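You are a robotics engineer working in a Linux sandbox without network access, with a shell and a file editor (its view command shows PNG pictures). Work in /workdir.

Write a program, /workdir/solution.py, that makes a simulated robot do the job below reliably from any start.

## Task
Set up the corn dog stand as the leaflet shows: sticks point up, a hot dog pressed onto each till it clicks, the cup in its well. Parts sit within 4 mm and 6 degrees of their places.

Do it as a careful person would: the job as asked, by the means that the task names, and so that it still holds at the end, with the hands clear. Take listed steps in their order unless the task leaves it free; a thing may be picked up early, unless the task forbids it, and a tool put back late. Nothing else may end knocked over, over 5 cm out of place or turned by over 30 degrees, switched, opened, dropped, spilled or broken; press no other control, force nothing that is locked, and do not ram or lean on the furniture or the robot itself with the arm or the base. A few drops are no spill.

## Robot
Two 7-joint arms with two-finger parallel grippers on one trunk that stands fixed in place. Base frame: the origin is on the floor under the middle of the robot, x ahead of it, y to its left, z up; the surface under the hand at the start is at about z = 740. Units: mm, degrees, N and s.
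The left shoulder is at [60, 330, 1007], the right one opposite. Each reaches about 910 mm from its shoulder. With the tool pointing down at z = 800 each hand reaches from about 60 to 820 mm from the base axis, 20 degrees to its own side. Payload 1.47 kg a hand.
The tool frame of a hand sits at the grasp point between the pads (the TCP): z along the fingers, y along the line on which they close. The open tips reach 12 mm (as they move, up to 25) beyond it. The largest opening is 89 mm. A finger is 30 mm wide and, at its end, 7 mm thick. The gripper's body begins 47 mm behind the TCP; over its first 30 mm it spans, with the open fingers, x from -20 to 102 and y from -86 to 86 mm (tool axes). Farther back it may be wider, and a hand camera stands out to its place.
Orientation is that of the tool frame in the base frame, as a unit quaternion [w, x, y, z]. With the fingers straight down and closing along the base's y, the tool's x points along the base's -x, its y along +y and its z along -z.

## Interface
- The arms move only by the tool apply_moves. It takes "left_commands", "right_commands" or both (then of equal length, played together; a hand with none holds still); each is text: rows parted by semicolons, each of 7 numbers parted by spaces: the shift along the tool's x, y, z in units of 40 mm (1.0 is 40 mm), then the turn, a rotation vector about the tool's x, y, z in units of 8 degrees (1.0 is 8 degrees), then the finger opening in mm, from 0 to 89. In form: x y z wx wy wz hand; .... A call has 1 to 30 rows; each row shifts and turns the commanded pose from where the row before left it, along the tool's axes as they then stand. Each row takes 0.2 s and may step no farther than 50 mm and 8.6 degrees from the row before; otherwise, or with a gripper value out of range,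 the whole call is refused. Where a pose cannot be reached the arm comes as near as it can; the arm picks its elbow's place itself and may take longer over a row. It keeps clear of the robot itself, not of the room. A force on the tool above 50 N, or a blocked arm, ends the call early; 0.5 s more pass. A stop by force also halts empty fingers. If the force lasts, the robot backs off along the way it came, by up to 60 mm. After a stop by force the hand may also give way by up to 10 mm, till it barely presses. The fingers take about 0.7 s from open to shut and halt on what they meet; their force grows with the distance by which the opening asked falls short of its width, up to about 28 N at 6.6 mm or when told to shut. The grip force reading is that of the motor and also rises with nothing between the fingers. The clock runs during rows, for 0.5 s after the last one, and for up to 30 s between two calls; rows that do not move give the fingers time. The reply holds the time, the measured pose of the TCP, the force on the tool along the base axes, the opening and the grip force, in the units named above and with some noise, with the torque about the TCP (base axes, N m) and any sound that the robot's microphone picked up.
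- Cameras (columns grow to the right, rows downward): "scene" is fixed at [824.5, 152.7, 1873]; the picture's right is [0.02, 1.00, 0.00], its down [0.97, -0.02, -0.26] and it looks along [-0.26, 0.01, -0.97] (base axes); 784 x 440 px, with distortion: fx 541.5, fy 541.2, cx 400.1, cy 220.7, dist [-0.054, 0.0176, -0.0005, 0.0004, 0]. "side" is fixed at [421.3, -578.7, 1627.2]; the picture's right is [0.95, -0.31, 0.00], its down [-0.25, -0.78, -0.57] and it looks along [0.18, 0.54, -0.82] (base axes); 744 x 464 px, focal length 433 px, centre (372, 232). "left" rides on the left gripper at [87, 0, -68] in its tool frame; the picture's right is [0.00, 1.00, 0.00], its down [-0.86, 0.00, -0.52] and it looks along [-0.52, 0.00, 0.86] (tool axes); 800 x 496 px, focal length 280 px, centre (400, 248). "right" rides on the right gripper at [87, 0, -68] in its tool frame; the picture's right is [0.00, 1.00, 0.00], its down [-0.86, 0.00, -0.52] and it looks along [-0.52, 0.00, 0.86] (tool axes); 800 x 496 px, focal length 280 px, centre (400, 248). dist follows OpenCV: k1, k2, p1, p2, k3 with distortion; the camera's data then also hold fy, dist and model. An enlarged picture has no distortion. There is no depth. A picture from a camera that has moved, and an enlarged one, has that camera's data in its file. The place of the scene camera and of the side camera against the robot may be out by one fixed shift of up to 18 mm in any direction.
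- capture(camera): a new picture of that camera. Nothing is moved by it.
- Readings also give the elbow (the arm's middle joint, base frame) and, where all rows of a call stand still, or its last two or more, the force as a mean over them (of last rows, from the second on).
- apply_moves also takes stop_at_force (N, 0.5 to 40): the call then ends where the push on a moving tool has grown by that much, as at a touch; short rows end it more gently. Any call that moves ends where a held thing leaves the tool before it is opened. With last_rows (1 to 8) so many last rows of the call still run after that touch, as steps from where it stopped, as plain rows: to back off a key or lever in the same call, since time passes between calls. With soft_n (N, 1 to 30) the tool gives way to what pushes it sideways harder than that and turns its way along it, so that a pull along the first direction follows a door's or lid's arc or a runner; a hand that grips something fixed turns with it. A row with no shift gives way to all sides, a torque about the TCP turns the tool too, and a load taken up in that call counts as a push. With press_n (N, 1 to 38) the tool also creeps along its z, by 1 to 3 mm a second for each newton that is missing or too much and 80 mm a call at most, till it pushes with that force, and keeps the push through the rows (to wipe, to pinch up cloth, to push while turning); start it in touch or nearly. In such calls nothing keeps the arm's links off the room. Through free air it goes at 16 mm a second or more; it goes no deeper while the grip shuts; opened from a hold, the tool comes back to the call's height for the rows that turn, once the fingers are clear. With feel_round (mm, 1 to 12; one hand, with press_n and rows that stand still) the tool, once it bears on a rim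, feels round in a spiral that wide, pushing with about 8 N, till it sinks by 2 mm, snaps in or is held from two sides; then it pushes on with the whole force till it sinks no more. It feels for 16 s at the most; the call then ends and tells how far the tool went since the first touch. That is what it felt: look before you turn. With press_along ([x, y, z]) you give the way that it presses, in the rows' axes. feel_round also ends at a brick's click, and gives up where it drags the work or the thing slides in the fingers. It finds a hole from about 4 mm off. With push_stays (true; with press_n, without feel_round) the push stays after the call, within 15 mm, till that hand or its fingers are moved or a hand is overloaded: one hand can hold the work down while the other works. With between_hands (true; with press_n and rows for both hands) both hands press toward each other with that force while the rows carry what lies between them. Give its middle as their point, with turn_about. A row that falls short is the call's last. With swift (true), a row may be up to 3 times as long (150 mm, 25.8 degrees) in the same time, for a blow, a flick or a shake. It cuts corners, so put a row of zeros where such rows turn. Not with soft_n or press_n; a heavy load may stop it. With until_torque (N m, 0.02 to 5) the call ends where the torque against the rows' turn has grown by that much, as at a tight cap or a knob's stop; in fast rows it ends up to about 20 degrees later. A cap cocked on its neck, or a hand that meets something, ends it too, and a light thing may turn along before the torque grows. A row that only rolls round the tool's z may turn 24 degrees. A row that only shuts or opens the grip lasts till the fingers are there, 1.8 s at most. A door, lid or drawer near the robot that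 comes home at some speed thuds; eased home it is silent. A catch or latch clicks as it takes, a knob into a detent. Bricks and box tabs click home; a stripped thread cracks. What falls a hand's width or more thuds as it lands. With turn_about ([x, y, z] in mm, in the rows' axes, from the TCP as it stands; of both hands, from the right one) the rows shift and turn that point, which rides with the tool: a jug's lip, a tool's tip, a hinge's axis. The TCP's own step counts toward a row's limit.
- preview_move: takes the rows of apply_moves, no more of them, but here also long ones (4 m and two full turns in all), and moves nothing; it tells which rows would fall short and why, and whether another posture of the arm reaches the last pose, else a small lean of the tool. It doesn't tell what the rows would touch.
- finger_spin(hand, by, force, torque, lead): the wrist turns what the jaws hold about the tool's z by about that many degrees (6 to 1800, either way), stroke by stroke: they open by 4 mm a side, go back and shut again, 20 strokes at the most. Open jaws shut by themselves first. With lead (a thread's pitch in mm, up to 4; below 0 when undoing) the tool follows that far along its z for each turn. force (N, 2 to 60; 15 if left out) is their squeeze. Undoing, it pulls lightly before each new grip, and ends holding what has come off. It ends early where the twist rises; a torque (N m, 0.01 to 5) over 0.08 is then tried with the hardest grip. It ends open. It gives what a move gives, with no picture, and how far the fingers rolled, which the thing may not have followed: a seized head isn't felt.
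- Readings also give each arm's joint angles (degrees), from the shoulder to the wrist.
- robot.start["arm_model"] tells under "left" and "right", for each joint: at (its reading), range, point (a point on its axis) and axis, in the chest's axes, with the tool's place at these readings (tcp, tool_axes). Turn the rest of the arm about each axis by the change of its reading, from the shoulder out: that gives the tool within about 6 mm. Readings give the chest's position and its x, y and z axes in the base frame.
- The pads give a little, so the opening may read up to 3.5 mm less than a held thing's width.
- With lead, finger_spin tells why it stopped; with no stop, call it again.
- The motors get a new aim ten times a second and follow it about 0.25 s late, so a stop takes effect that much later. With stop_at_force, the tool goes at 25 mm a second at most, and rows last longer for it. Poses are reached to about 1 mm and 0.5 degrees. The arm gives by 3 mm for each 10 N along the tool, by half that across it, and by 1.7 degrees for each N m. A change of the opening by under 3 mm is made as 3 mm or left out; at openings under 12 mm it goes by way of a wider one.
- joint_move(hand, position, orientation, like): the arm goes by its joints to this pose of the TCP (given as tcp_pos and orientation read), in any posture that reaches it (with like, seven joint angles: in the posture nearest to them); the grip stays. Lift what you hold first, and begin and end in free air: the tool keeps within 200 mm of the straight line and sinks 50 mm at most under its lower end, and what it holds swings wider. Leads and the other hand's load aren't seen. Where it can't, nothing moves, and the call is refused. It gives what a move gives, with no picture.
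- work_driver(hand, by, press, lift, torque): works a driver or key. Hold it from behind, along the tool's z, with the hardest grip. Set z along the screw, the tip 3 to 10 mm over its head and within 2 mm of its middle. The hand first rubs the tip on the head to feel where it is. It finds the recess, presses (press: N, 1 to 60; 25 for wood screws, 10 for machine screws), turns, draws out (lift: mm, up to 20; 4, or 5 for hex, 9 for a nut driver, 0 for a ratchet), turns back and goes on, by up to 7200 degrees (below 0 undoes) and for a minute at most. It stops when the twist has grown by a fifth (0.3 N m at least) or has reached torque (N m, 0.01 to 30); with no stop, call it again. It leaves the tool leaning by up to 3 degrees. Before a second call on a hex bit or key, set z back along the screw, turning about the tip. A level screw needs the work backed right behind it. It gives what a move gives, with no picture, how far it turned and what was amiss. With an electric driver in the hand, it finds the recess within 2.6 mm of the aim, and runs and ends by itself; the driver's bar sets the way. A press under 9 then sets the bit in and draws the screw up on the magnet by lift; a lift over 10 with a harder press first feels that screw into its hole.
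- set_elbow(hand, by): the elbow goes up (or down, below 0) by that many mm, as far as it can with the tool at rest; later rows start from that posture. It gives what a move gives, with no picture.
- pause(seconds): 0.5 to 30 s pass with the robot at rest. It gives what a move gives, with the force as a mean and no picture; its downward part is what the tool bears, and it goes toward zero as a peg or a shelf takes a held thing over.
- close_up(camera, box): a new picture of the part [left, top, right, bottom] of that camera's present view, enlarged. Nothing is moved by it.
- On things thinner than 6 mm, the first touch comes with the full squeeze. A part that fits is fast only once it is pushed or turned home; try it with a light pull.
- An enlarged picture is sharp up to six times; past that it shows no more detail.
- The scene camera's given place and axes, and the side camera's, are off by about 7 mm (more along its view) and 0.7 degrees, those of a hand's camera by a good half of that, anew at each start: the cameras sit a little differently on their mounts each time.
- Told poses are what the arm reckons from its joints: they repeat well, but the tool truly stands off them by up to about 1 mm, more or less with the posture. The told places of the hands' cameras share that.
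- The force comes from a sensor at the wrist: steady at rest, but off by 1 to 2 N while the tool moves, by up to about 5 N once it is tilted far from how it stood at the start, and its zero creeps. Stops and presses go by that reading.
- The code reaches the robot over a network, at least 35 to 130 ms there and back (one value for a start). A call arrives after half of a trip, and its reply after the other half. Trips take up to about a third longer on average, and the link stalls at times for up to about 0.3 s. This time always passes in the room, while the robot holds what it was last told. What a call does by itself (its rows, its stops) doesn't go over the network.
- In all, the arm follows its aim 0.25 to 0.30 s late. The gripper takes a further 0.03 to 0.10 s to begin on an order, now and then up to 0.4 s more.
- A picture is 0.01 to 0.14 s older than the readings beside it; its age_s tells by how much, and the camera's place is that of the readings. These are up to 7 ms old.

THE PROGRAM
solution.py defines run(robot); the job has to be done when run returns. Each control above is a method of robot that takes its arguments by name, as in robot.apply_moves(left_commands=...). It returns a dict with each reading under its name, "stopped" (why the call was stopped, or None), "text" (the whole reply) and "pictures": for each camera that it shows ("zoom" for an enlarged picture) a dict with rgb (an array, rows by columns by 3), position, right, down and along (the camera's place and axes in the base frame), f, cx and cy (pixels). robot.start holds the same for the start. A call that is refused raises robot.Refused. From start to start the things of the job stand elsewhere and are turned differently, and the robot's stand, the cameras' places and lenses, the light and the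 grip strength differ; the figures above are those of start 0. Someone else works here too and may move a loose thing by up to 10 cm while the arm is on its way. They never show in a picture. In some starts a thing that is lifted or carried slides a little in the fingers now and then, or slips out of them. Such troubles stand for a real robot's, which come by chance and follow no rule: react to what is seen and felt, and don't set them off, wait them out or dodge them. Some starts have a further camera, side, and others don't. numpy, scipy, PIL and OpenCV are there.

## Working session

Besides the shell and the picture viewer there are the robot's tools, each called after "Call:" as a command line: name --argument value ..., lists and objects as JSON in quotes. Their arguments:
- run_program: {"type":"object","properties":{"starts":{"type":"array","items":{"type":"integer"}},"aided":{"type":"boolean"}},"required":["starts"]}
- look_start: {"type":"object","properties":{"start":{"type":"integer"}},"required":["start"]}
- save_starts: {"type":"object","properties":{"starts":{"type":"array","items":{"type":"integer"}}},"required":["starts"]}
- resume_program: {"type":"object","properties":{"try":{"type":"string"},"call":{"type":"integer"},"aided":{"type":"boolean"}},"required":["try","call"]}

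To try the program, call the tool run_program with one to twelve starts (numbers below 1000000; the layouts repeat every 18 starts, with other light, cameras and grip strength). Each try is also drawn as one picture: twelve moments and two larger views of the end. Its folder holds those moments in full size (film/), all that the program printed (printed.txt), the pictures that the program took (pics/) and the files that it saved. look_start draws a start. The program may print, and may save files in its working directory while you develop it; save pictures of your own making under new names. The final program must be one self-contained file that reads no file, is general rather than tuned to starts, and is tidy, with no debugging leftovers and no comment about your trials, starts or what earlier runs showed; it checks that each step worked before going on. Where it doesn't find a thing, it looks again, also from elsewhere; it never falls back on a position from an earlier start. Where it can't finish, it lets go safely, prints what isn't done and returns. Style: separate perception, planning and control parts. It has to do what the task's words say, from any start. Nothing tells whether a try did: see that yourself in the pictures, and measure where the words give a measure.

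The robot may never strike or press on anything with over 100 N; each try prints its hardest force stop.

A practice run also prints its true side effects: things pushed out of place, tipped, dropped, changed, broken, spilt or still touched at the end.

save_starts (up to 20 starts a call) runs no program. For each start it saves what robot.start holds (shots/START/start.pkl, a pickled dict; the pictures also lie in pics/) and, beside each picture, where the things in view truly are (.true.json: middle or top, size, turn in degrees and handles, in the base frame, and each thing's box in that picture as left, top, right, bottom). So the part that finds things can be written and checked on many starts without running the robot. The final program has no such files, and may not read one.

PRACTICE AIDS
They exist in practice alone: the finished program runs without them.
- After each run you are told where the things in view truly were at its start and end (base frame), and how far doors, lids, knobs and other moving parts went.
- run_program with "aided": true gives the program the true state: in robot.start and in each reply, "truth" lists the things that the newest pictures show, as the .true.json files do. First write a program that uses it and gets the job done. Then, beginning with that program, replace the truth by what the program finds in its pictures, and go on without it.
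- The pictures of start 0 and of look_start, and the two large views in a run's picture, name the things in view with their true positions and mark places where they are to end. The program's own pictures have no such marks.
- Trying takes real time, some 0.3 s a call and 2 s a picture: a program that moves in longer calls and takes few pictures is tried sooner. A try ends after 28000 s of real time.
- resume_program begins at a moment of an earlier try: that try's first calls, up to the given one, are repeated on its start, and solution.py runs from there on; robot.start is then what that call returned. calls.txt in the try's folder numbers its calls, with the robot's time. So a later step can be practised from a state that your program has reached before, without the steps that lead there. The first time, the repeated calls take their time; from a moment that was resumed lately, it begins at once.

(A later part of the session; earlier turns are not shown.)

```bash
cd /workdir && cat src/c_plan.py
```

```text
# ======================================================================================
# Planning: arm model, clearance, grasps and paths
# ======================================================================================

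JOINT_MARGIN = np.radians(7.0)
TRANSIT_CLEARANCE = 14.0
ARM_STRETCH = 725.0


class ArmModel:
    """Forward and inverse kinematics of one arm, for many postures at once."""

    def __init__(self, model, chest):
        self.reference = np.radians(model["at"])
        self.low, self.high = np.radians(np.array(model["range"], float)).T
        self.points = chest.to_base(model["point"])
        self.axes = unit(np.array(model["axis"], float) @ chest.R.T)
        tool_axes = Rotation.from_matrix(np.array(model["tool_axes"], float).T).as_matrix()
        self.tool = chest @ Pose(np.array(model["tcp"], float), tool_axes)
        self.skew = np.cross(np.eye(3), self.axes[:, None, :])
        self.refused = []       # postures to which the robot has found no way
        self._tabulate_postures()

    def _tabulate_postures(self):
        low = np.maximum(self.low, np.radians([-110, -40, -110, 35, -170, -90, -170]))
        high = np.minimum(self.high, np.radians([110, 95, 110, 165, 170, 150, 170]))
        postures = np.random.default_rng(0).uniform(low, high, (60000, 7))
        tcp, axes, joints, _ = self.forward(postures)
        useful = (tcp[:, 0] > 200) & (tcp[:, 2] > 650) & (axes[:, 2, 2] < 0.2) & (joints[:, 3, 2] > 1030)
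        self.table = postures[useful]
        self.table_keys = self._keys(tcp[useful], axes[useful])

    @staticmethod
    def _keys(tcp, axes):
        wrist = tcp - 240.0 * axes[:, :, 2]
        return np.hstack([wrist / 250.0, axes[:, :, 2], 0.6 * axes[:, :, 0]])

    def forward(self, postures):
        """TCP, tool axes, and a point and the direction of each joint's axis."""
        change = np.atleast_2d(postures) - self.reference
        count = len(change)
        axes, shift = np.tile(np.eye(3), (count, 1, 1)), np.zeros((count, 3))
        points, directions = np.empty((count, 7, 3)), np.empty((count, 7, 3))
        for j, skew in enumerate(self.skew):
            points[:, j] = axes @ self.points[j] + shift
            directions[:, j] = axes @ self.axes[j]
            angle = change[:, j, None, None]
            axes = axes @ (np.eye(3) + np.sin(angle) * skew + (1 - np.cos(angle)) * (skew @ skew))
            shift = points[:, j] - axes @ self.points[j]
        return axes @ self.tool.p + shift, axes @ self.tool.R, points, directions

    def pose(self, posture):
        tcp, axes, _, _ = self.forward(posture)
        return Pose(tcp[0], axes[0])

    def solve(self, tcp, axes, seeds, rounds=25, margin=JOINT_MARGIN):
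        """Postures near the seeds that reach the poses, and which of them truly do."""
        low, high = self.low + margin, self.high - margin
        postures = np.clip(np.atleast_2d(seeds), low, high)
        for remaining in range(rounds, -1, -1):
            at, now, points, directions = self.forward(postures)
            twist = Rotation.from_matrix(axes @ now.transpose(0, 2, 1)).as_rotvec()
            error = np.hstack([(tcp - at) / 250.0, twist])
            size = (error ** 2).sum(1)
            if remaining == 0 or size.max() < 1e-8:
                return postures, size < 1e-5
            jacobian = np.concatenate([np.cross(directions, at[:, None] - points) / 250.0, directions], 2)
            step = self._damped_step(jacobian, error, size)
            stuck = ((postures <= low) & (step < 0)) | ((postures >= high) & (step > 0))
            if stuck.any():
                step = self._damped_step(jacobian * ~stuck[:, :, None], error, size)
            step *= 0.5 / np.maximum(np.abs(step).max(1, keepdims=True), 0.5)
            postures = np.clip(postures + step, low, high)

    @staticmethod
    def _damped_step(jacobian, error, size):
        normal = jacobian.transpose(0, 2, 1) @ jacobian + (1e-4 + 0.05 * size)[:, None, None] * np.eye(6)
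        return (jacobian @ np.linalg.solve(normal, error[:, :, None]))[:, :, 0]

    def may_reach(self, pose):
        """A quick test: is the flange near enough to the shoulder?"""
        return np.linalg.norm(pose.p - 150.0 * pose.R[:, 2] - self.points[0]) < ARM_STRETCH

    def seeds(self, pose, count):
        distance = ((self.table_keys - self._keys(pose.p[None], pose.R[None])) ** 2).sum(1)
        return self.table[np.argpartition(distance, count)[:count]]

    def strain(self, postures):
        """How awkward postures are: near a joint's end, stretched, folded, wrist straight or elbow low."""
        degrees = np.degrees(postures)
        room = np.degrees(np.minimum(postures - self.low, self.high - postures))
        elbow_z = self.forward(postures)[2][:, 3, 2]
        return ((np.clip(22 - room, 0, None) ** 2).sum(1) / 250
                + np.clip(52 - degrees[:, 3], 0, None) ** 2 / 150
                + np.clip(degrees[:, 3] - 148, 0, None) ** 2 / 40
                + np.clip(25 - np.abs(degrees[:, 5]), 0, None) ** 2 / 300
                + np.clip(1200 - elbow_z, 0, None) ** 2 / 15000
                + np.clip(-degrees[:, 1] - 20, 0, None) ** 2 / 1000)

    def link_balls(self, postures):
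        """Balls that cover the arm from the shoulder to the wrist: centres and radii."""
        _, axes, points, directions = self.forward(postures)
        shoulder, elbow, wrist = points[:, 1], points[:, 3], points[:, 5]
        forearm = directions[:, 4] * np.sign(((elbow - wrist) * directions[:, 4]).sum(1))[:, None]
        centres = [shoulder - 200 * UP, shoulder - 100 * UP, shoulder, (shoulder + points[:, 2]) / 2,
                   points[:, 2], elbow]
        centres += [wrist + distance * forearm for distance in (300, 230, 160, 90, 0)]
        centres.append(points[:, 6] - 85 * axes[:, :, 2])
        return np.stack(centres, 1), np.array([70, 70, 90, 80, 75, 85, 62, 58, 58, 72, 72, 56], float)


def hand_balls(opening):
    """Balls that cover the gripper, in the tool frame; those of the bulky parts are generous."""
    tip, half = finger_reach(opening), opening / 2
    balls = []
    for side in (-1, 1):
        balls += [(x, side * (half + 3.5), tip - back, 3.5)
                  for x in (-11.5, -4, 4, 11.5) for back in (3.5, 10, 18, 27, 36)]
        balls += [(x, side * (half + 9.5), tip - back, 4.0) for x in (-4.5, 4.5) for back in (12, 20, 28, 36)]
        knuckle = np.array([half + 10, tip - 49])
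        corner = np.array([half + 45 - 0.11 * opening, tip - 67 - 0.17 * opening])
        balls += [(x, side * y, z, 8.5) for x in (-6, 6) for y, z in np.linspace(knuckle, corner, 5)]
    balls += [(x, y, -62, 21) for x in (-5, 11) for y in (-36, -18, 0, 18, 36)]
    balls += [(0, y, -90, 34) for y in (-27, 0, 27)]
    balls += [(0, y, z, 42) for y in (-16, 16) for z in (-120, -150)]
    balls += [(0, 0, z, 48) for z in (-185, -220)]
    balls += [(-45, y, z, 19) for y in (-6, 6) for z in (-88, -112)]
    balls += [(91, 0, -81, 27), (68, 0, -101, 13), (50, 0, -112, 13)]
    balls = np.array(balls, float)
    return balls[:, :3], balls[:, 3]


def part_balls(part):
    kind = part.kind
    inset = kind.radius * (0.3 if kind is CUP else 1.0)
    count = int(kind.length / max(kind.radius, 8.0)) + 1
    return part.at(np.linspace(inset, kind.length - inset, count)), np.full(count, kind.radius)


class Obstacles:
    """The table and what stands on it, as solids with a distance to any point."""

    def __init__(self, scene, without=()):
        self.table_z, self.doubt = scene.table_z, scene.doubt
        self.parts = [part for part in scene.parts() if not any(part is other for other in without)]
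        self.boxes = []
        if scene.block:
            self._add_box(scene.block, (0, 0, -BLOCK_SIZE[2] / 2), BLOCK_SIZE)
        for tray, pose in scene.trays.items():
            self._add_box(pose, (0, 0, tray.plate / 2), (tray.length, tray.width, tray.plate))
            for side in (-1, 1):
                self._add_box(pose, (0, side * tray.rail_offset, tray.rail_top / 2),
                              (tray.length, RAIL_WIDTH, tray.rail_top))
        if scene.leaflet:
            self._add_box(leaflet_face(scene.leaflet), (85, 0, 0), (200, LEAFLET_WIDTH + 30, LEAFLET_SLANT + 30))

    def _add_box(self, pose, centre, size):
        self.boxes.append((Pose(pose.to_base(centre), pose.R), np.array(size) / 2))

    def clearance(self, centres, radii):
        """For each set of balls (the last two axes of centres), its least gap to anything."""
        flat = centres.reshape(-1, 3)
        sizes = np.broadcast_to(radii, centres.shape[:-1]).ravel()
        gap = flat[:, 2] - self.table_z
        low = np.flatnonzero(gap - sizes < 340.0)
        gap[low] = np.minimum(gap[low], self.distances(flat[low])) - self.doubt
        return (gap - sizes).reshape(centres.shape[:-1]).min(-1)

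    def distances(self, points):
        """From each point to the nearest thing on the table."""
        nearest = np.full(len(points), np.inf)
        for pose, half in self.boxes:
            nearest = np.minimum(nearest, self._outside(np.abs(pose.to_local(points)) - half))
        for part in self.parts:
            offset = points - part.middle
            along = offset @ part.axis
            across = np.sqrt(np.maximum((offset ** 2).sum(1) - along ** 2, 0.0))
            beyond = np.column_stack([across - part.kind.radius, np.abs(along) - part.kind.length / 2])
            nearest = np.minimum(nearest, self._outside(beyond))
        return nearest

    @staticmethod
    def _outside(beyond):
        return np.sqrt((np.maximum(beyond, 0.0) ** 2).sum(1)) + np.minimum(beyond.max(1), 0.0)

    def hand_clearance(self, poses, opening, load=None):
        """The least gap of the gripper, and of the part that it holds, at each pose."""
        centres, radii = loaded_hand_balls(opening, load)
        return self.clearance(np.stack([pose.to_base(centres) for pose in poses]), radii)


def loaded_hand_balls(opening, load):
    balls = [hand_balls(opening)] + ([part_balls(load)] if load else [])
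    return np.vstack([b[0] for b in balls]), np.concatenate([b[1] for b in balls])
```

```bash
cd /workdir && cat src/d_plan2.py
```

```text
# In the order of preference: how far the fingers lean toward a part's foot (degrees), and how far
# from its foot they hold it.
LEANS = {STICK: (40, 32, 47, 24, 16, 9), HOT_DOG: (40, 32, 47, 24, 16, 9), CUP: (60, 70, 50, 40, 80, 30, 20, 90, 10)}
GRIP_DISTANCES = {STICK: (95, 85, 75), HOT_DOG: (72, 62, 80)}
ENGAGEMENT = {STICK: HOLE_DEPTH, HOT_DOG: STICK.length - HOLE_DEPTH - HOT_DOG_RISE, CUP: WELL_DEPTH}
# Ways to let the camera see the block past a held part: the fingers' least lean, and a step back and aside.
PEEKS = {STICK: [(40, 0, 0)], HOT_DOG: [(40, 90, 30), (52, 55, 30), (65, 20, 30)], CUP: [(40, 0, 0)]}
NUDGE_OPENING = 30.0

VIEW_AXES = [turn(UP * yaw) @ turn([0.0, np.pi - tilt, 0.0]) @ turn(UP * roll)
             for tilt in np.radians([8, 22, 36, 50, 62, 74]) for yaw in np.radians(np.arange(0, 360, 20))
             for roll in np.radians(np.arange(0, 360, 45))]


@dataclass
class Stroke:
    """A run of straight tool moves, and the posture in which to begin it."""
    cost: float
    poses: list
    posture: np.ndarray
    load: Part = None       # the part in the tool frame


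def grasp_pose(part, approach, lean, distance, depth):
    """The tool across the part, leaning so that its fingers and its camera face the part's foot.

    The part's axis crosses the tool's at that distance from the foot and that depth beyond the TCP.
    """
    z_axis = np.cos(lean) * approach - np.sin(lean) * part.axis
    axes = axes_from(z_axis, -np.cos(lean) * part.axis - np.sin(lean) * approach)
    return Pose(part.at(distance) - depth * z_axis, axes)


def pose_for(load, goal, direction):
    """The tool pose that brings the held part to the goal, with the fingers facing that way."""
    in_tool = axes_from(load.axis, np.cross([0.0, 1.0, 0.0], load.axis))
    axes = axes_from(goal.axis, direction) @ in_tool.T
    return Pose(goal.foot - axes @ load.foot, axes)


def facing(tool):
    """The level way in which the fingers of a tool face that holds an upright part."""
    way = unit(np.cross(UP, tool.R[:, 1]))
    return way * np.sign(way @ (tool.R[:, 2] - tool.R[:, 0]))


def lean_of(load):
    """How far the fingers lean toward the foot of the part that they hold."""
    return angle_between(load.axis, UP) - np.pi / 2


def between(start, end, count):
    return [start.shifted(share * (end.p - start.p)) for share in np.linspace(0, 1, count)]


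def shortfall(value, wanted):
    return max(1.0 - float(value) / wanted, 0.0)


def cramped(room):
    """The cost of working with so little room round the hand."""
    return 5.0 * shortfall(room, 7.0) ** 2 + 1.5 * shortfall(room, 22.0)


class Planner:
    """Chooses grasps, ways of setting a part in, and paths between them."""

    HOVER = 60.0            # from where a grasp is approached
    LIFT = 60.0
    BACK_OFF = 55.0

    def __init__(self, scene, models, posture_of):
        self.scene, self.models, self.posture_of = scene, models, posture_of

    # ---- postures -----------------------------------------------------------------

    def _body_clearance(self, hand, postures, obstacles, opening=40.0, load=None):
        """The least gap of the arm to the room, and of arm and hand to the rest of the robot."""
        model, other = self.models[hand], HANDS[hand == "left"]
        links, link_radii = model.link_balls(postures)
        gap = obstacles.clearance(links[:, 3:], link_radii[3:])
        for refused in model.refused:
            gap = np.minimum(gap, 3.0 * (np.degrees(np.abs(postures - refused).max(1)) - 8.0))
        centres, radii = loaded_hand_balls(opening, load)
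        bulky = (radii > 15) | (np.arange(len(radii)) % 6 == 0)
        centres, radii = centres[bulky], radii[bulky]
        tcp, axes, _, _ = model.forward(postures)
        gripper = tcp[:, None] + centres @ axes.transpose(0, 2, 1)
        their_links, their_radii = self.models[other].link_balls(self.posture_of(other))
        their_hand = self.models[other].pose(self.posture_of(other)).to_base([[0, 0, -30], [30, 0, -110]])
        theirs = np.vstack([their_links[0], their_hand])
        their_radii = np.append(their_radii, [90.0, 90.0])

        def gaps(a, a_radii, b, b_radii):
            distance = np.linalg.norm(a[:, :, None] - b[:, None], axis=3)
            return (distance - a_radii[:, None] - b_radii).min((1, 2))

        moving, moving_radii = np.hstack([links[:, 3:], gripper]), np.append(link_radii[3:], radii)
        return np.minimum.reduce([gap, gaps(moving, moving_radii, theirs[None], their_radii),
                                  gaps(gripper, radii, links[:, :8], link_radii[:8]),
                                  gaps(links[:, 8:], link_radii[8:], links[:, :3], link_radii[:3])])

    def best_stroke(self, hand, options, obstacles, near=None, limit=24):
        """Of (cost, poses, load) options, the cheapest that the arm can follow; None if none."""
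        model = self.models[hand]
        options = sorted((option for option in options if all(map(model.may_reach, option[1]))),
                         key=lambda option: option[0])
        near = self.posture_of(hand) if near is None else near
        best = None
        for first in range(0, len(options), limit):
            batch = options[first:first + limit]
            if best and best.cost <= batch[0][0] + 0.5:
                break
            seeds = np.stack([np.vstack([near, model.seeds(poses[0], 13)]) for _, poses, _ in batch])
            count = seeds.shape[1]
            postures = seeds.reshape(-1, 7)
            worst, path = np.zeros(len(postures)), []
            for step in range(len(batch[0][1])):
                tcp = np.repeat([poses[step].p for _, poses, _ in batch], count, 0)
                axes = np.repeat([poses[step].R for _, poses, _ in batch], count, 0)
                postures, reached = model.solve(tcp, axes, postures, 10 if path else 25)
                reached &= self._body_clearance(hand, postures, obstacles) > 5.0
                if path:
                    reached &= np.abs(postures - path[-1]).max(1) < np.radians(45)
                worst = np.maximum(worst, np.where(reached, model.strain(postures), np.inf))
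                path.append(postures)
            costs = (np.repeat([cost for cost, _, _ in batch], count) + worst
                     + 0.04 * ((path[0] - near) ** 2).sum(1))
            index = int(np.argmin(costs))
            if costs[index] < (best.cost if best else np.inf):
                _, poses, load = batch[index // count]
                best = Stroke(costs[index], poses, path[0][index], load)
        return best

    # ---- looking ------------------------------------------------------------------

    def viewpoint(self, hand, mount, target, distance, cost_of):
        """A stroke to where the hand's camera sees the target; cost_of rates a pose of the camera."""
        to_tool, options = mount.inverse(), []
        for stretch, axes in itertools.product((1.0, 1.25), VIEW_AXES):
            camera = Pose(target - stretch * distance * (axes[:, 2] - 0.15 * axes[:, 1]), axes)
            tool = camera @ to_tool
            if self.models[hand].may_reach(tool):
                options.append((cost_of(camera) + 3.0 * (stretch - 1.0), [tool], None))
        options = sorted(options, key=lambda option: option[0])[:500]
        obstacles = Obstacles(self.scene)
        gaps = obstacles.hand_clearance([poses[0] for _, poses, _ in options], 89.0) if options else []
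        return self.best_stroke(hand, [option for option, gap in zip(options, gaps) if gap > 35.0], obstacles)

    # ---- moving a part to its goal ------------------------------------------------

    def transfer(self, hand, part, goal):
        """The cheapest way to take the part so that it can be set down: (cost, stroke); None if none."""
        best = None
        for rank, lean in enumerate(np.radians(LEANS[part.kind])):
            if best and best[0] < 0.25 * rank + 1.0:
                break
            options = self.cup_options(part, lean) if part.kind is CUP else self.take_options(part, lean)
            take = self.best_stroke(hand, options, Obstacles(self.scene))
            down = take and self.set_down(hand, take.load, goal, [part], take.posture)
            if down and (not best or 0.25 * rank + take.cost + down.cost < best[0]):
                best = (0.25 * rank + take.cost + down.cost, take)
        return best

    def set_down(self, hand, load, goal, without=(), near=None):
        """A stroke [near, above, down, away] that brings the held part to its goal.

        With no goal it brings it to a free place from which it is easily taken again.
        """
        obstacles = Obstacles(self.scene, without)
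        if goal:
            options = self.seat_options(load, goal, obstacles)
        elif load.kind is CUP:
            options = [(cost + extra, poses, load) for extra, spot in self.free_spots(obstacles)
                       for cost, poses, _ in self.seat_options(load, Part(CUP, spot, UP), obstacles)]
        else:
            options = self.notch_options(load, obstacles)
        return self.best_stroke(hand, options, obstacles, near)

    def nudge(self, hand, part):
        """A stroke [away, beside, pushed] by which an open finger pushes a leaning hot dog upright."""
        obstacles, options = Obstacles(self.scene, without=[part]), []
        upright = min((self.scene.goal(HOT_DOG, n) for n in HOLES), key=part.distance_to)
        for lean, way, skew, roll, height in itertools.product(
                np.radians([40, 55, 70, 85]), (1, -1), np.radians([0, -12, 12, -24, 24]), (0.0, np.pi), (104, 85)):
            offset = level(part.at(height) - upright.at(height))
            direction = turn(UP * (way * np.pi / 2 + skew)) @ unit(offset)
            centred = grasp_pose(upright, direction, lean, height, 12.0) @ flat_pose(0.0, 0.0, 0.0, roll)
            beside = centred.shifted(offset)
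            pushed = centred.shifted(-(NUDGE_OPENING / 2 - HOT_DOG.radius + 0.5) * unit(offset))
            away = beside.shifted(-self.BACK_OFF * beside.R[:, 2])
            room = obstacles.hand_clearance([*between(beside, away, 4), pushed], NUDGE_OPENING).min()
            if room > 1.5:
                options.append((10.0 * skew ** 2 + cramped(room), [away, beside, pushed], None))
        return self.best_stroke(hand, options, obstacles)

    def top_press(self, hand, part):
        """A stroke [near, above, touch] by which the shut fingertips' lower edge comes down on a part's head."""
        obstacles, options = Obstacles(self.scene, without=[part]), []
        for lean, direction in itertools.product(np.radians([75, 60, 45]), self._directions()):
            axes = grasp_pose(part, direction, lean, 0.0, 0.0).R
            touch = Pose(part.head - axes @ [13.0, 0.0, finger_reach(0.0)], axes)
            above = touch.shifted(20.0 * UP)
            near = above.shifted(-110.0 * np.cos(lean) * direction)
            room = obstacles.hand_clearance([near, above, touch.shifted(-6.0 * UP)], 0.0).min()
            if room > 1.5:
                options.append((np.cos(lean) + cramped(room), [near, above, touch], None))
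        return self.best_stroke(hand, options, obstacles)

    def _directions(self):
        """Level ways for the fingers to face."""
        return [self.scene.block.R @ heading(yaw) for yaw in np.radians(np.arange(0, 360, 10))]

    def take_options(self, part, lean):
        """Ways to take a lying part at this lean: (cost, [hover, grasp, lifted], load)."""
        obstacles, kind = Obstacles(self.scene, without=[part]), part.kind
        down = unit(part.axis * part.axis[2] - UP)
        side = np.cross(part.axis, down)
        tip = finger_reach(kind.opening)
        overlaps = np.array([13.5, 12.0, 10.5, 9.0, 7.5, 6.0, 4.5, 3.0, 1.8])
        corner = 15.0 * np.sin(lean) - 3.5 * (np.sin(lean) + np.cos(lean) - 1)
        depths = tip - (overlaps - corner) / np.cos(lean)
        options = []
        for roll in np.radians([0, -8, 8, -16, 16, -24, 24, -32, 32, -40, 40]):
            approach = np.cos(roll) * down + np.sin(roll) * side
            for preference, distance in enumerate(GRIP_DISTANCES[kind]):
                poses = [grasp_pose(part, approach, lean, distance, depth) for depth in depths]
                gaps = obstacles.hand_clearance(poses, kind.opening)
                fitting = np.flatnonzero((gaps >= np.minimum(2.4, 0.35 * overlaps)) & (depths < tip + 1))
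                if not len(fitting):
                    continue
                grasp, overlap = poses[fitting[0]], overlaps[fitting[0]]
                hover, lifted = grasp.shifted(-self.HOVER * approach), grasp.shifted(self.LIFT * UP)
                way_in = obstacles.hand_clearance(between(grasp, hover, 6), kind.opening)
                way_out = obstacles.hand_clearance(between(grasp, lifted, 6), 2 * kind.radius)
                if min(way_in.min(), way_out.min()) < min(way_in[0], 2.0) - 0.1:
                    continue
                room = min(way_in[3:].min(), way_out[3:].min())
                cost = (0.15 * preference + 3.0 * roll ** 2 + 5.0 * shortfall(overlap, 13.0) ** 2
                        + 3.0 * shortfall(room, 16.0))
                options.append((float(cost), [hover, grasp, lifted], part.moved(grasp.inverse())))
        return options

    def cup_options(self, cup, lean):
        """Ways to take the standing cup near its rim."""
        obstacles, options = Obstacles(self.scene, without=[cup]), []
        for yaw in np.radians(np.arange(0, 360, 15)):
            grasp = grasp_pose(cup, heading(yaw), lean, CUP.length - 20.0, 2.0)
            hover, lifted = grasp.shifted(self.HOVER * UP), grasp.shifted(self.LIFT * UP)
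            room = obstacles.hand_clearance(between(grasp, hover, 3), 89.0).min()
            if room > 4.0:
                options.append((3.0 * shortfall(room, 25.0), [hover, grasp, lifted], cup.moved(grasp.inverse())))
        return options

    def seat_options(self, load, goal, obstacles):
        """Ways to lower the held part onto its goal: (cost, [near, above, seated, away], load)."""
        kind, block, options = load.kind, self.scene.block, []
        for direction in self._directions():
            seated = pose_for(load, goal, direction)
            above = seated.shifted((ENGAGEMENT[kind] + 20.0) * UP)
            away = seated.shifted(self.BACK_OFF * (UP if kind is CUP else unit(0.35 * UP - direction)))
            room = min(obstacles.hand_clearance(between(seated, above, 4), 2 * kind.radius).min(),
                       obstacles.hand_clearance(between(seated, away, 4), kind.opening).min())
            if room < 1.5:
                continue
            left = np.cross(UP, direction)
            hidden_by_row = kind is HOT_DOG and abs(direction @ block.R[:, 1]) < 0.3
            for lean, back, aside in PEEKS[kind]:
                pitch = max(np.radians(lean) - lean_of(load), 0.0)
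                shift = np.copysign(aside, left @ (block.p - goal.foot)) * left - back * direction
                near = Pose(above.p + shift, turn(pitch * left) @ above.R)
                way_in = obstacles.hand_clearance(between(above, near, 4), 2 * kind.radius, load)
                if way_in.min() > min(room, 10.0, way_in[0]) - 1.0:
                    cost = cramped(room) + 0.7 * hidden_by_row + 0.3 * pitch
                    options.append((cost, [near, above, seated, away], load))
        return options

    def free_spots(self, obstacles):
        """Places for the cup between the other things, near the robot's middle: (cost, place)."""
        scene = self.scene
        corners = [box_solid(pose, [tray.length, tray.width, 0.0]) for tray, pose in scene.trays.items()]
        corners += [box_solid(scene.block, BLOCK_SIZE), box_solid(scene.leaflet, [0.0, LEAFLET_WIDTH, 0.0])]
        surely_table = cv2.convexHull(np.vstack(corners)[:, :2].astype(np.float32))
        spots = []
        for spot in at_height(TABLE_GRID[::10, ::10].reshape(-1, 2), scene.table_z):
            if cv2.pointPolygonTest(surely_table, tuple(spot[:2]), True) > CUP.radius + 5.0:
                room = obstacles.distances(spot + np.outer([5.0, 70.0, 130.0], UP)).min()
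                if room > CUP.radius + 20.0:
                    cost = np.linalg.norm(spot[:2] - [520.0, 0.0]) / 150 + 2.0 * shortfall(room, 110.0)
                    spots.append((float(cost), spot))
        return sorted(spots, key=lambda spot: spot[0])[:4]

    def notch_options(self, load, obstacles):
        """Ways to lay the held rod into a free notch of its tray."""
        kind, tray = load.kind, TRAY_OF[load.kind]
        pose, options = self.scene.trays[tray], []
        for offset, way in itertools.product(NOTCH_OFFSETS, (1, -1)):
            middle, axis = pose.to_base([offset, 0.0, tray.part_height]), way * pose.R[:, 1]
            goal = Part(kind, middle - axis * kind.length / 2, axis)
            if any(np.linalg.norm(other.at(np.linspace(0, other.kind.length, 16))[:, None] - part_balls(goal)[0],
                                  axis=2).min() < 25.0 for other in obstacles.parts):
                continue
            for drop in (0.0, 3.0, 6.0, 10.0, 15.0):
                down = pose_for(load, goal, -UP).shifted(drop * UP)
                above = down.shifted(self.LIFT * UP)
                if obstacles.hand_clearance(between(down, above, 6), kind.opening).min() > 0.5:
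                    options.append((drop / 4, [above, above, down, above], load))
                    break
        return options

    # ---- paths --------------------------------------------------------------------

    def path(self, hand, goal, opening, load=None):
        """Postures through which the arm gets to the goal posture in the clear; None if none."""
        model, start = self.models[hand], self.posture_of(hand)
        obstacles = Obstacles(self.scene)
        nodes = [start, goal, *self._detours(model, start), *self._detours(model, goal)]
        nodes += self._detours(model, (start + goal) / 2)
        nodes = np.array(nodes)
        room = np.minimum(self._gaps(hand, nodes, obstacles, opening, load), TRANSIT_CLEARANCE + 4)
        usable = [i for i in range(len(nodes)) if i < 2 or room[i] > TRANSIT_CLEARANCE]
        lengths = np.linalg.norm(nodes[:, None] - nodes, axis=2) + 0.4
        routes = [[0, 1]] + [[0, i, 1] for i in usable[2:]]
        routes += [[0, i, j, 1] for i in usable[2:] for j in usable[2:] if i != j]
        routes.sort(key=lambda route: sum(lengths[i, j] for i, j in zip(route, route[1:])))
        verdicts = {}
        for route in routes:
            legs = list(zip(route, route[1:]))
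            if not all(verdicts.get(leg, True) for leg in legs):
                continue
            for i, j in legs:
                if (i, j) not in verdicts:
                    verdicts[i, j] = self._leg_is_clear(hand, nodes[i], nodes[j], room[i], room[j],
                                                        obstacles, opening, load)
                if not verdicts[i, j]:
                    break
            else:
                return [step for i, j in legs for step in self._short_legs(model, nodes[i], nodes[j], load)]
        return None

    @staticmethod
    def _detours(model, posture):
        """Postures that hold the tool higher, or drawn back, from where this one holds it."""
        pose = model.pose(posture)
        back, home = -pose.R[:, 2], unit((model.points[0] - pose.p) * [1, 1, 0])
        shifts = np.array([60 * UP, 130 * UP, 210 * UP, 300 * UP, 80 * back, 80 * back + 110 * UP,
                           120 * home + 120 * UP, 200 * home + 240 * UP])
        found, reached = model.solve(pose.p + shifts, pose.R, np.tile(posture, (len(shifts), 1)))
        return list(found[reached])

    def _gaps(self, hand, postures, obstacles, opening, load):
        tcp, axes, _, _ = self.models[hand].forward(postures)
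        poses = [Pose(p, R) for p, R in zip(tcp, axes)]
        return np.minimum(obstacles.hand_clearance(poses, opening, load),
                          self._body_clearance(hand, postures, obstacles, opening, load))

    def _leg_is_clear(self, hand, start, end, start_room, end_room, obstacles, opening, load):
        count = int(np.abs(end - start).sum() / np.radians(2.5)) + 4
        postures = np.linspace(start, end, count)
        tcp = self.models[hand].forward(postures)[0]
        from_start = np.linalg.norm(tcp - tcp[0], axis=1)
        from_end = np.linalg.norm(tcp - tcp[-1], axis=1)
        wanted = np.minimum.reduce([TRANSIT_CLEARANCE + 0.1 * np.minimum(from_start, from_end).clip(0, 150),
                                    start_room - 2 + 0.1 * from_start, end_room - 2 + 0.1 * from_end])
        return all((self._gaps(hand, postures[part], obstacles, opening, load) >= wanted[part]).all()
                   for part in (slice(None, None, 6), slice(None)))

    def _short_legs(self, model, start, end, load):
        """Split a leg until the tool keeps near the direct way, as a joint move asks."""
        tcp, axes, _, _ = model.forward(np.linspace(start, end, 21))
        bulge = np.linalg.norm(tcp - np.linspace(tcp[0], tcp[-1], 21), axis=1).max()
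        sag = min(tcp[0, 2], tcp[-1, 2]) - tcp[:, 2].min()
        turns = Rotation.from_matrix(axes[0].T @ axes)
        direct = Rotation.from_rotvec(np.linspace(np.zeros(3), turns[-1].as_rotvec(), 21))
        wobble = (direct.inv() * turns).magnitude().max()
        if bulge < 140.0 and sag < 30.0 and (load is None or wobble < np.radians(4.5)):
            return [end]
        middle = (start + end) / 2
        return self._short_legs(model, start, middle, load) + self._short_legs(model, middle, end, load)
```

```bash
cd /workdir && cat src/b_see3.py; cat dev/log.py; cat dev/ed.py; cat build.sh dev/brief.sh
```

```text
# ---- measuring things whose place is roughly known ------------------------------------

def seen_through(view, correction):
    """How things seem moved in this view if its camera truly stands off by this correction."""
    return view.pose @ correction.inverse() @ view.pose.inverse()


def calibrate_on_fingers(views, mount, opening):
    """Where a hand's camera sits, all but a turn about the fingertips, and the support for that."""
    views, fingers = [view.posed(mount) for view in views], finger_outline(opening)
    for view in views:
        view.open = np.ones_like(view.open)

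    def fit_from(start, views, reaches):
        return fit_outline(views, lambda values, view: fingers.moved(seen_through(view, nudge(values))),
                           [6, 6, 10, 0.001, 0.001, 0.008], reaches, start)

    starts = itertools.product((-5, 0, 5), (-4, 4), (-7, 7), [0], [0], [0])
    rough = max((fit_from(start, views[:2], (10, 6, 3, 2)) for start in starts), key=Fit.merit)
    fit = fit_from(rough.values, views, (3, 2, 2))
    return mount @ nudge(fit.values), fit.support()


def calibrate_on_block(views, mount, block, height_spread):
    """From views of the block out of different postures: the mount with that turn, the block, the support."""
    fingertips = Pose(mount.to_local([0.0, 0.0, 5.0]), np.eye(3))

    def correction(values):
        return fingertips @ nudge([0.0, 0.0, 0.0, *values[4:6], 0.0]) @ fingertips.inverse()

    def outline_of(values, view):
        seen = slid(block, values).shifted(values[6:].reshape(-1, 3)[views.index(view)])
        return block_outline(seen_through(view, correction(values)) @ seen, view.pose.p, HOLES)

    spread = [10, 10, height_spread, 0.05, 0.01, 0.01] + [ARM_ERROR] * 3 * len(views)
    fit = fit_outline(views, outline_of, spread, (14, 8, 4, 2, 2))
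    return mount @ correction(fit.values), slid(block, fit.values), fit.support()


def calibrate_fixed_camera(view, seen_block, scene):
    """The true pose of a fixed camera, to which the block, now measured, seemed to be at seen_block."""
    view = view.posed(view.pose.shifted(scene.block.p - seen_block.p))
    outline = Outline.join(block_outline(scene.block, view.pose.p, []),
                           *(tray_outline(tray, pose, False) for tray, pose in scene.trays.items()))
    fit = fit_outline([view], lambda values, _: outline.moved(seen_through(view, nudge(values))),
                      [15, 15, 15, 0.012, 0.012, 0.012], (5, 3, 2, 2))
    return view.pose @ nudge(fit.values)


def measure_block(view, block, holes):
    """The block's pose, as reckoned by the arm that looks, and the share of its edges that are seen there."""
    fit = fit_outline([view], lambda values, _: block_outline(slid(block, values), view.pose.p, holes),
                      [3.0, 3.0, ARM_ERROR, 0.015], (8, 4, 2, 2))
    return slid(block, fit.values), fit.support()


def measure_tray(view, tray, pose):
    starts = [[x, y, 0.0, 0.0] for x in (-5.0, 5.0) for y in (-5.0, 0.0, 5.0)]
    fit = max((fit_outline([view], lambda values, _: tray_outline(tray, slid(pose, values), tray is STICK_REST),
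                           [8, 8, 0.1, 0.05], (6, 4, 2, 2), start) for start in starts), key=Fit.merit)
    return slid(pose, fit.values)


def part_outline(part, eye, floor=-np.inf):
    """What shows of a part above the floor: both sides, its foot, its head, and a cup's mouth."""
    outline = Outline.join(side_outline(part, eye, np.linspace(3.0, part.kind.length - 3.0, 37)),
                           end_outline(part, eye, -1), end_outline(part, eye, 1))
    outline.shown = outline.points[:, 2] > floor
    if part.kind is not CUP:
        return outline
    rim = Pose(part.head, axes_from(part.axis, [0.3, 0.1, 1.0]))
    mouth = ring_outline(np.zeros(3), CUP_MOUTH, 60).moved(rim)
    mouth.shown[:] = rim.to_local(eye)[2] > 15.0
    outline.shown &= np.linalg.norm(rim.to_local(eye)[:2]) > 2.0 * CUP.radius
    return Outline.join(outline, mouth)


SIDES, ENDS, MOUTH = slice(0, 74), slice(74, 96), slice(96, None)      # of those points


class PartFitter:
    """Fits a part to views by six values: shifts across it, sideways and along it, turns about the
    first two of these ways (at the pivot, a distance from its foot), and a change of its girth."""

    def __init__(self, views, part, pivot=None, across=(0.3, 0.1, 1.0), floor=-np.inf):
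        self.views, self.part, self.floor = views, part, floor
        pivot = part.kind.length / 2 if pivot is None else pivot
        self.frame = Pose(part.at(pivot), axes_from(part.axis, across))

    def part_at(self, values):
        part = self.part.moved(self.frame @ nudge([*values[:5], 0.0]) @ self.frame.inverse())
        return Part(part.kind, part.foot, part.axis, part.girth + values[5])

    def outline_at(self, values, view):
        return part_outline(self.part_at(values), view.pose.p, self.floor)

    def fit(self, spread, reaches, starts=(None,)):
        """The part and its fit; of several starts, the one that ends best."""
        fit = max((fit_outline(self.views, self.outline_at, spread, reaches, start) for start in starts),
                  key=Fit.merit)
        return self.part_at(fit.values), fit

    def likeliest(self, guesses, count, reach=3.0):
        """The guesses with the most outline points that have an edge within reach."""
        def evidence(values):
            total = 0.0
            for view in self.views:
                pixels, normals, seen = in_picture(view, self.outline_at(values, view))
                contrast = nearest_edges(view, pixels, normals, reach)[1]
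                total += (np.clip(contrast / EDGE_CONTRAST - 1.0, -1.0, 1.0) * seen).sum()
            return total

        return sorted(guesses, key=evidence, reverse=True)[:count]


def guesses_round(centres, **steps):
    """All ways of adding the steps, given by the names of a part's six values, to the centres."""
    names = ("across", "sideways", "along", "swing", "tilt", "girth")
    grid = np.array(list(itertools.product(*(steps.get(name, [0.0]) for name in names))))
    return [np.asarray(centre) + offset for centre in centres for offset in grid]


def fitter_in_hand(views, part, tool):
    """A fitter for a part that may have slid along the pads and turned between them."""
    return PartFitter(views, part, (tool.p - part.foot) @ part.axis, np.cross(tool.R[:, 1], part.axis))


def check_in_hand(view, part, tool):
    """The held part as the hand's own camera shows it, and whether it sits where it was thought to."""
    fitter, spread = fitter_in_hand([view], part, tool), np.array([0.5, 0.5, 1.5, 0.004, 0.004, 0.04])
    centred = fitter.fit(spread * [0.01, 1, 0.01, 1, 0.01, 1], (4, 2))[1].values
    starts = fitter.likeliest(guesses_round([centred], along=np.arange(-6.0, 6.1, 0.75)), 2, 1.5)
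    found, fit = fitter.fit(spread, (2, 2), starts)
    moved = np.abs(view.project([found.foot, found.head]) - view.project([part.foot, part.head]))[:, 1].max()
    return found, moved < 2.5 and min(fit.support(SIDES), fit.support(ENDS)) > 0.6


def measure_in_hand(own_view, side_view, part, tool):
    """The held part after it has slid or turned, or None."""
    both = fitter_in_hand([own_view, side_view], part, tool)
    starts = fitter_in_hand([side_view], part, tool).likeliest(
        guesses_round([np.zeros(6)], across=np.arange(-15.0, 15.1, 2.5), tilt=np.radians(np.arange(-44, 45, 2))), 5)
    starts = both.likeliest(guesses_round(starts, along=np.arange(-30.0, 30.1, 2.0)), 6)
    found, fit = both.fit([8.0, 1.0, 15.0, 0.005, 0.4, 0.05], (4, 3, 2, 2), starts)
    return found if fit.support() > 0.55 else None


def fit_lying(view, rod, within):
    fitter = PartFitter([view], rod, across=UP)
    starts = fitter.likeliest(guesses_round([np.zeros(6)], sideways=np.arange(-3.0, 3.1, 1.5),
                                            swing=np.radians([-2, 0, 2])), 2)
    starts = [fitter.fit([0.3, 3.0, 0.01, 0.03, 0.003, 0.03], (4, 2), starts)[1].values]
    starts = fitter.likeliest(guesses_round(starts, along=np.arange(-within, within + 0.1, 1.0)), 3, 2.0)
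    return fitter.fit([ARM_ERROR, 3.0, within, 0.03, 0.003, 0.03], (3, 2, 2), starts)


def measure_lying(view, rod, within):
    """The stick or hot dog that lies at this guess's height and within so many mm of it, or None."""
    found, fit = fit_lying(view, rod, within)
    return found if fit.support(SIDES) > 0.7 and fit.support(ENDS) > 0.45 else None


def measure_stray(views, rod):
    """The stick or hot dog that lies at any height and slant where the first view shows this guess, or None."""
    fits = []
    for guess in (rod, rod.reversed()):
        fitter = PartFitter(views, guess, across=views[0].pose.p - guess.middle)
        starts = fitter.likeliest(guesses_round([np.zeros(6)], across=np.arange(-30.0, 45.0, 3.0),
                                                tilt=np.radians(np.arange(-24, 25, 3))), 4)
        starts = fitter.likeliest(guesses_round(starts, along=np.arange(-20.0, 20.1, 2.0)), 4)
        fits.append(fitter.fit([20.0, 4.0, 10.0, 0.05, 0.2, 0.03], (4, 3, 2, 2), starts))
    found, fit = max(fits, key=lambda pair: pair[1].merit())
    return found if fit.support(SIDES) > 0.65 and fit.support(ENDS) > 0.45 else None


def foot_evidence(view, rod):
    """Above 1 if the rod's foot is plainly its blunt or bored end, below -1 if its head is."""
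    if rod.kind is STICK:
        return (fit_lying(view, rod, 12.0)[1].merit() - fit_lying(view, rod.reversed(), 12.0)[1].merit()) / 12
    return bore_evidence(view, rod) - bore_evidence(view, rod.reversed())


def bore_evidence(view, hot_dog):
    """Above 1 if the foot shows the sharp rim of a dark bore, a little below 0 if it is in view and smooth."""
    toward, angles = view.pose.p - hot_dog.foot, np.radians(np.arange(-60, 61, 15))
    spokes = np.column_stack([np.cos(angles), np.sin(angles)]) @ axes_from(hot_dog.axis, toward)[:, :2].T
    points = hot_dog.foot + spokes[:, None] * np.arange(2.5, 10.1, 0.5)[:, None]
    if unit(toward) @ hot_dog.axis > -0.5 or not view.sees(points.reshape(-1, 3)).all():
        return 0.0
    shades = np.log(sample(view.rgb[..., 0], view.project(points)) + 8.0)
    rises = shades[:, 3:] - shades[:, :-3]
    rim = np.median(rises.max(1) - np.median(rises, 1))
    return float(np.clip((rim - 0.2) / 0.12, -0.45, 2.0))


def measure_standing(views, part, block):
    """The stick, or the hot dog on it, that leans a little about its hole; None if it isn't there."""
    top = block.p[2]
    fitter = PartFitter(views, part, top - HOLE_DEPTH / 2 - part.foot[2], level(views[0].pose.R[:, 2]), top + 1)
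    leans = np.linspace(-0.045, 0.045, 7)
    starts = fitter.likeliest(guesses_round([np.zeros(6)], swing=leans, tilt=leans), 3)
    found, fit = fitter.fit([0.5, 0.5, 0.3 if part.kind is STICK else 1.0, 0.025, 0.025, 0.03], (4, 3, 2, 2), starts)
    return found if fit.support(SIDES) > 0.58 and fit.support(ENDS, unseen=1.0) > 0.4 else None


def measure_cup(views, cup, within, floor=-np.inf):
    """The upright cup that stands within so many mm of this guess, or None."""
    fitter, steps = PartFitter(views, cup, floor=floor), np.arange(-within, within + 0.1, 2.5)
    starts = fitter.likeliest(guesses_round([np.zeros(6)], across=steps, sideways=steps), 3)
    found, fit = fitter.fit([within, within, 0.5, 0.002, 0.002, 0.001], (4, 3, 2, 2), starts)
    plain = min(fit.support(MOUTH, unseen=1.0), fit.support(SIDES, unseen=1.0)) > 0.55
    return found if plain and fit.matched.sum() >= 30 else None


# ---- development logging ----
import pickle as _pk, time as _tm, sys as _sys, traceback as _tb, builtins as _bi
np.set_printoptions(precision=1,suppress=True,linewidth=200)
_log=open('log.txt','w')
def _L(*a): _bi.print(*a,file=_log,flush=True)
def print(*a):
    _L(*a); _bi.print('%.0f'%(_rob.t if _rob else 0),*[str(x)[:110] for x in a])
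class _Rob:
    def __init__(s,r): s.r=r; s.start=r.start; s.Refused=r.Refused; s.n=0; s.truth=r.start.get('truth'); s.calls=0; s.t=0
    def who(s):
        f=_sys._getframe(2); names=[]
        while f and len(names)<2:
            n=f.f_code.co_name
            if n not in ('_rows','move','move_to_height','look','swing','travel','look_at','note','<genexpr>','<listcomp>','w','persist','_mv'): names.append(n)
            f=f.f_back
        return names
    def show(s,rep,h,tag):
        s.calls+=1; s.t=rep['time']
        _L('  %3d %6.1f %-22s'%(s.calls,rep['time'],tag),h[0],np.array(rep[h+'_tcp_pos']),'F',np.array(rep.get(h+'_mean force',rep[h+'_force'])),'w',rep[h+'_width'],rep[h+'_grasp_force'],('STOP '+rep['stopped'][15:17] if 'by as much as was asked' in rep['stopped'] else 'ODDSTOP '+rep['stopped'][:150]) if rep['stopped'] else '',rep.get('heard',''))
        return rep
    def apply_moves(s,**k): return s.show(s.r.apply_moves(**k),'left' if 'left_commands' in k else 'right','<'.join(s.who()))
    def joint_move(s,**k):
        try: return s.show(s.r.joint_move(**k),k['hand'],'J '+'<'.join(s.who()))
        except s.r.Refused as e: _L('  REFUSED',e); raise
    def capture(s,camera):
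        rep=s.r.capture(camera=camera); s.calls+=1; s.n+=1; name='%03d_%s'%(s.n,s.who()[0]); pic=dict(rep['pictures'][camera]); rgb=pic.pop('rgb'); j=s.job
        s.truth=rep.get('truth'); _L('  %3d        PIC'%s.calls,name,camera)
        def plain(x):
            if isinstance(x,Pose): return ('Pose',x.p,x.R)
            if isinstance(x,Part): return ('Part',x.kind.name,x.foot,x.axis,x.girth)
            if isinstance(x,dict): return {(k.length if isinstance(k,Tray) else (k[0].name,k[1]) if isinstance(k,tuple) else k):plain(v) for k,v in x.items()}
            if isinstance(x,list): return [plain(v) for v in x]
            return x
        _pk.dump(dict(pic=pic,camera=camera,last={k:v for k,v in {**j.arms.readings,**rep}.items() if k!='pictures'},truth=s.truth,scene=plain(vars(j.scene)),loads=plain(j.loads),mounts=plain(j.cameras.mounts),fixed=plain(j.cameras.fixed),calibrated=set(j.cameras.calibrated)),open(name+'.pkl','wb')); cv2.imwrite(name+'.png',rgb[...,::-1])
        return rep
_rob=None
def _true(p):
    if not _rob or not _rob.truth: return ''
    c=[t for t in _rob.truth if p.kind.name in t['name']]
    if not c: return 'no truth'
    t=min(c,key=lambda t:np.linalg.norm(t['centre']-p.middle)); return 'err %s tilt %s'%(p.middle-t['centre'],t['tilt'])
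def _fmt(x):
    if isinstance(x,Part): return '%s mid %s ax %s g%.2f %s'%(x.kind.name,x.middle,np.round(x.axis*57.3),x.girth,_true(x))
    if isinstance(x,Pose): return '%s %.1f'%(x.p,np.degrees(bearing(x.R[:,0])))
    if isinstance(x,Fit): return 'fit'
    if isinstance(x,tuple): return ' | '.join(map(_fmt,x))
    if isinstance(x,float): return '%.2f'%x
    return str(x)
_last={}
_fit=PartFitter.fit
def _pf(self,*a,**k):
    r=_fit(self,*a,**k); f=r[1]; S=f.seen; M=f.matched
    _last['fit']=' '.join('%d/%d'%(M[:,w].sum(),S[:,w].sum()) for w in (SIDES,slice(74,85),slice(85,96),MOUTH))+' v%s'%(f.values*[1,1,1,57,57,100]); return r
PartFitter.fit=_pf
def _wrap(name):
    f=globals()[name]
    def w(*a,**k):
        _last['fit']=''; t=_tm.process_time(); r=f(*a,**k); t=_tm.process_time()-t; _L('        .',name,_fmt(r),_last['fit'],'(%.1fs)'%t if t>1.5 else ''); return r
    globals()[name]=w
for _n in 'find_block find_tray find_leaflet calibrate_on_fingers calibrate_on_block calibrate_fixed_camera measure_block measure_tray check_in_hand measure_in_hand measure_lying measure_standing measure_cup measure_stray foot_evidence'.split(): _wrap(_n)
_init=Job.__init__
def _ji(self,robot): robot.job=self; _init(self,robot)
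Job.__init__=_ji
_choose=Job.choose
def _ch(self,kind,goal):
    t=_tm.process_time(); r=_choose(self,kind,goal); _L('== CHOOSE',kind.name,r[0],r[1].middle,'direct',r[3],'cost %.1f'%r[2].cost,'lean %.0f'%np.degrees(np.arcsin(-r[2].load.axis[2])),'foot',r[2].load.foot,'(%.1fs)'%(_tm.process_time()-t)); return r
Job.choose=_ch
_es=Workplace.examine_stand
def _es2(self):
    _es(self); sc=self.scene
    print('stand',np.array([np.linalg.norm(level(p.middle-sc.goal(k,n).middle)) for (k,n),p in sorted(sc.stand.items(),key=lambda i:i[0][1]) if k is HOT_DOG]),len(sc.stand))
Workplace.examine_stand=_es2
_run=run
def run(robot):
    global _rob
    _rob=_Rob(robot)
    try: _run(_rob)
    except Exception: print('CRASH'); _L(_tb.format_exc()); _bi.print(_tb.format_exc()[-400:])
def sub(p,a,b,n=1):
    p='/workdir/src/'+p if '/' not in p else p
    s=open(p).read(); assert s.count(a)>=1,(p,a); open(p,'w').write(s.replace(a,b) if n==0 else s.replace(a,b,n))
def span(p,a,b,new):
    p='/workdir/src/'+p if '/' not in p else p
    s=open(p).read(); i=s.index(a); j=s.index(b,i); open(p,'w').write(s[:i]+new+s[j:])
#!/bin/sh
cd /workdir; cat src/*.py > solution.py; for f in "$@"; do cat $f >> solution.py; done; python -c "import ast;ast.parse(open('solution.py').read())"; wc -l solution.py
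#!/bin/sh
# the notable lines of a run
grep -n "Setback\|CRASH\|None\|False\|measure_in_hand\|measure_stray\|Not fin\|set up\|thud\|fingers<let_go.*put_aside\|Error\|ODDSTOP\|^stand\|press_home" runs/$1*/log.txt | cut -c1-190 | sed 's/runs\///; s/\/log.txt//; s/  */ /g'
```

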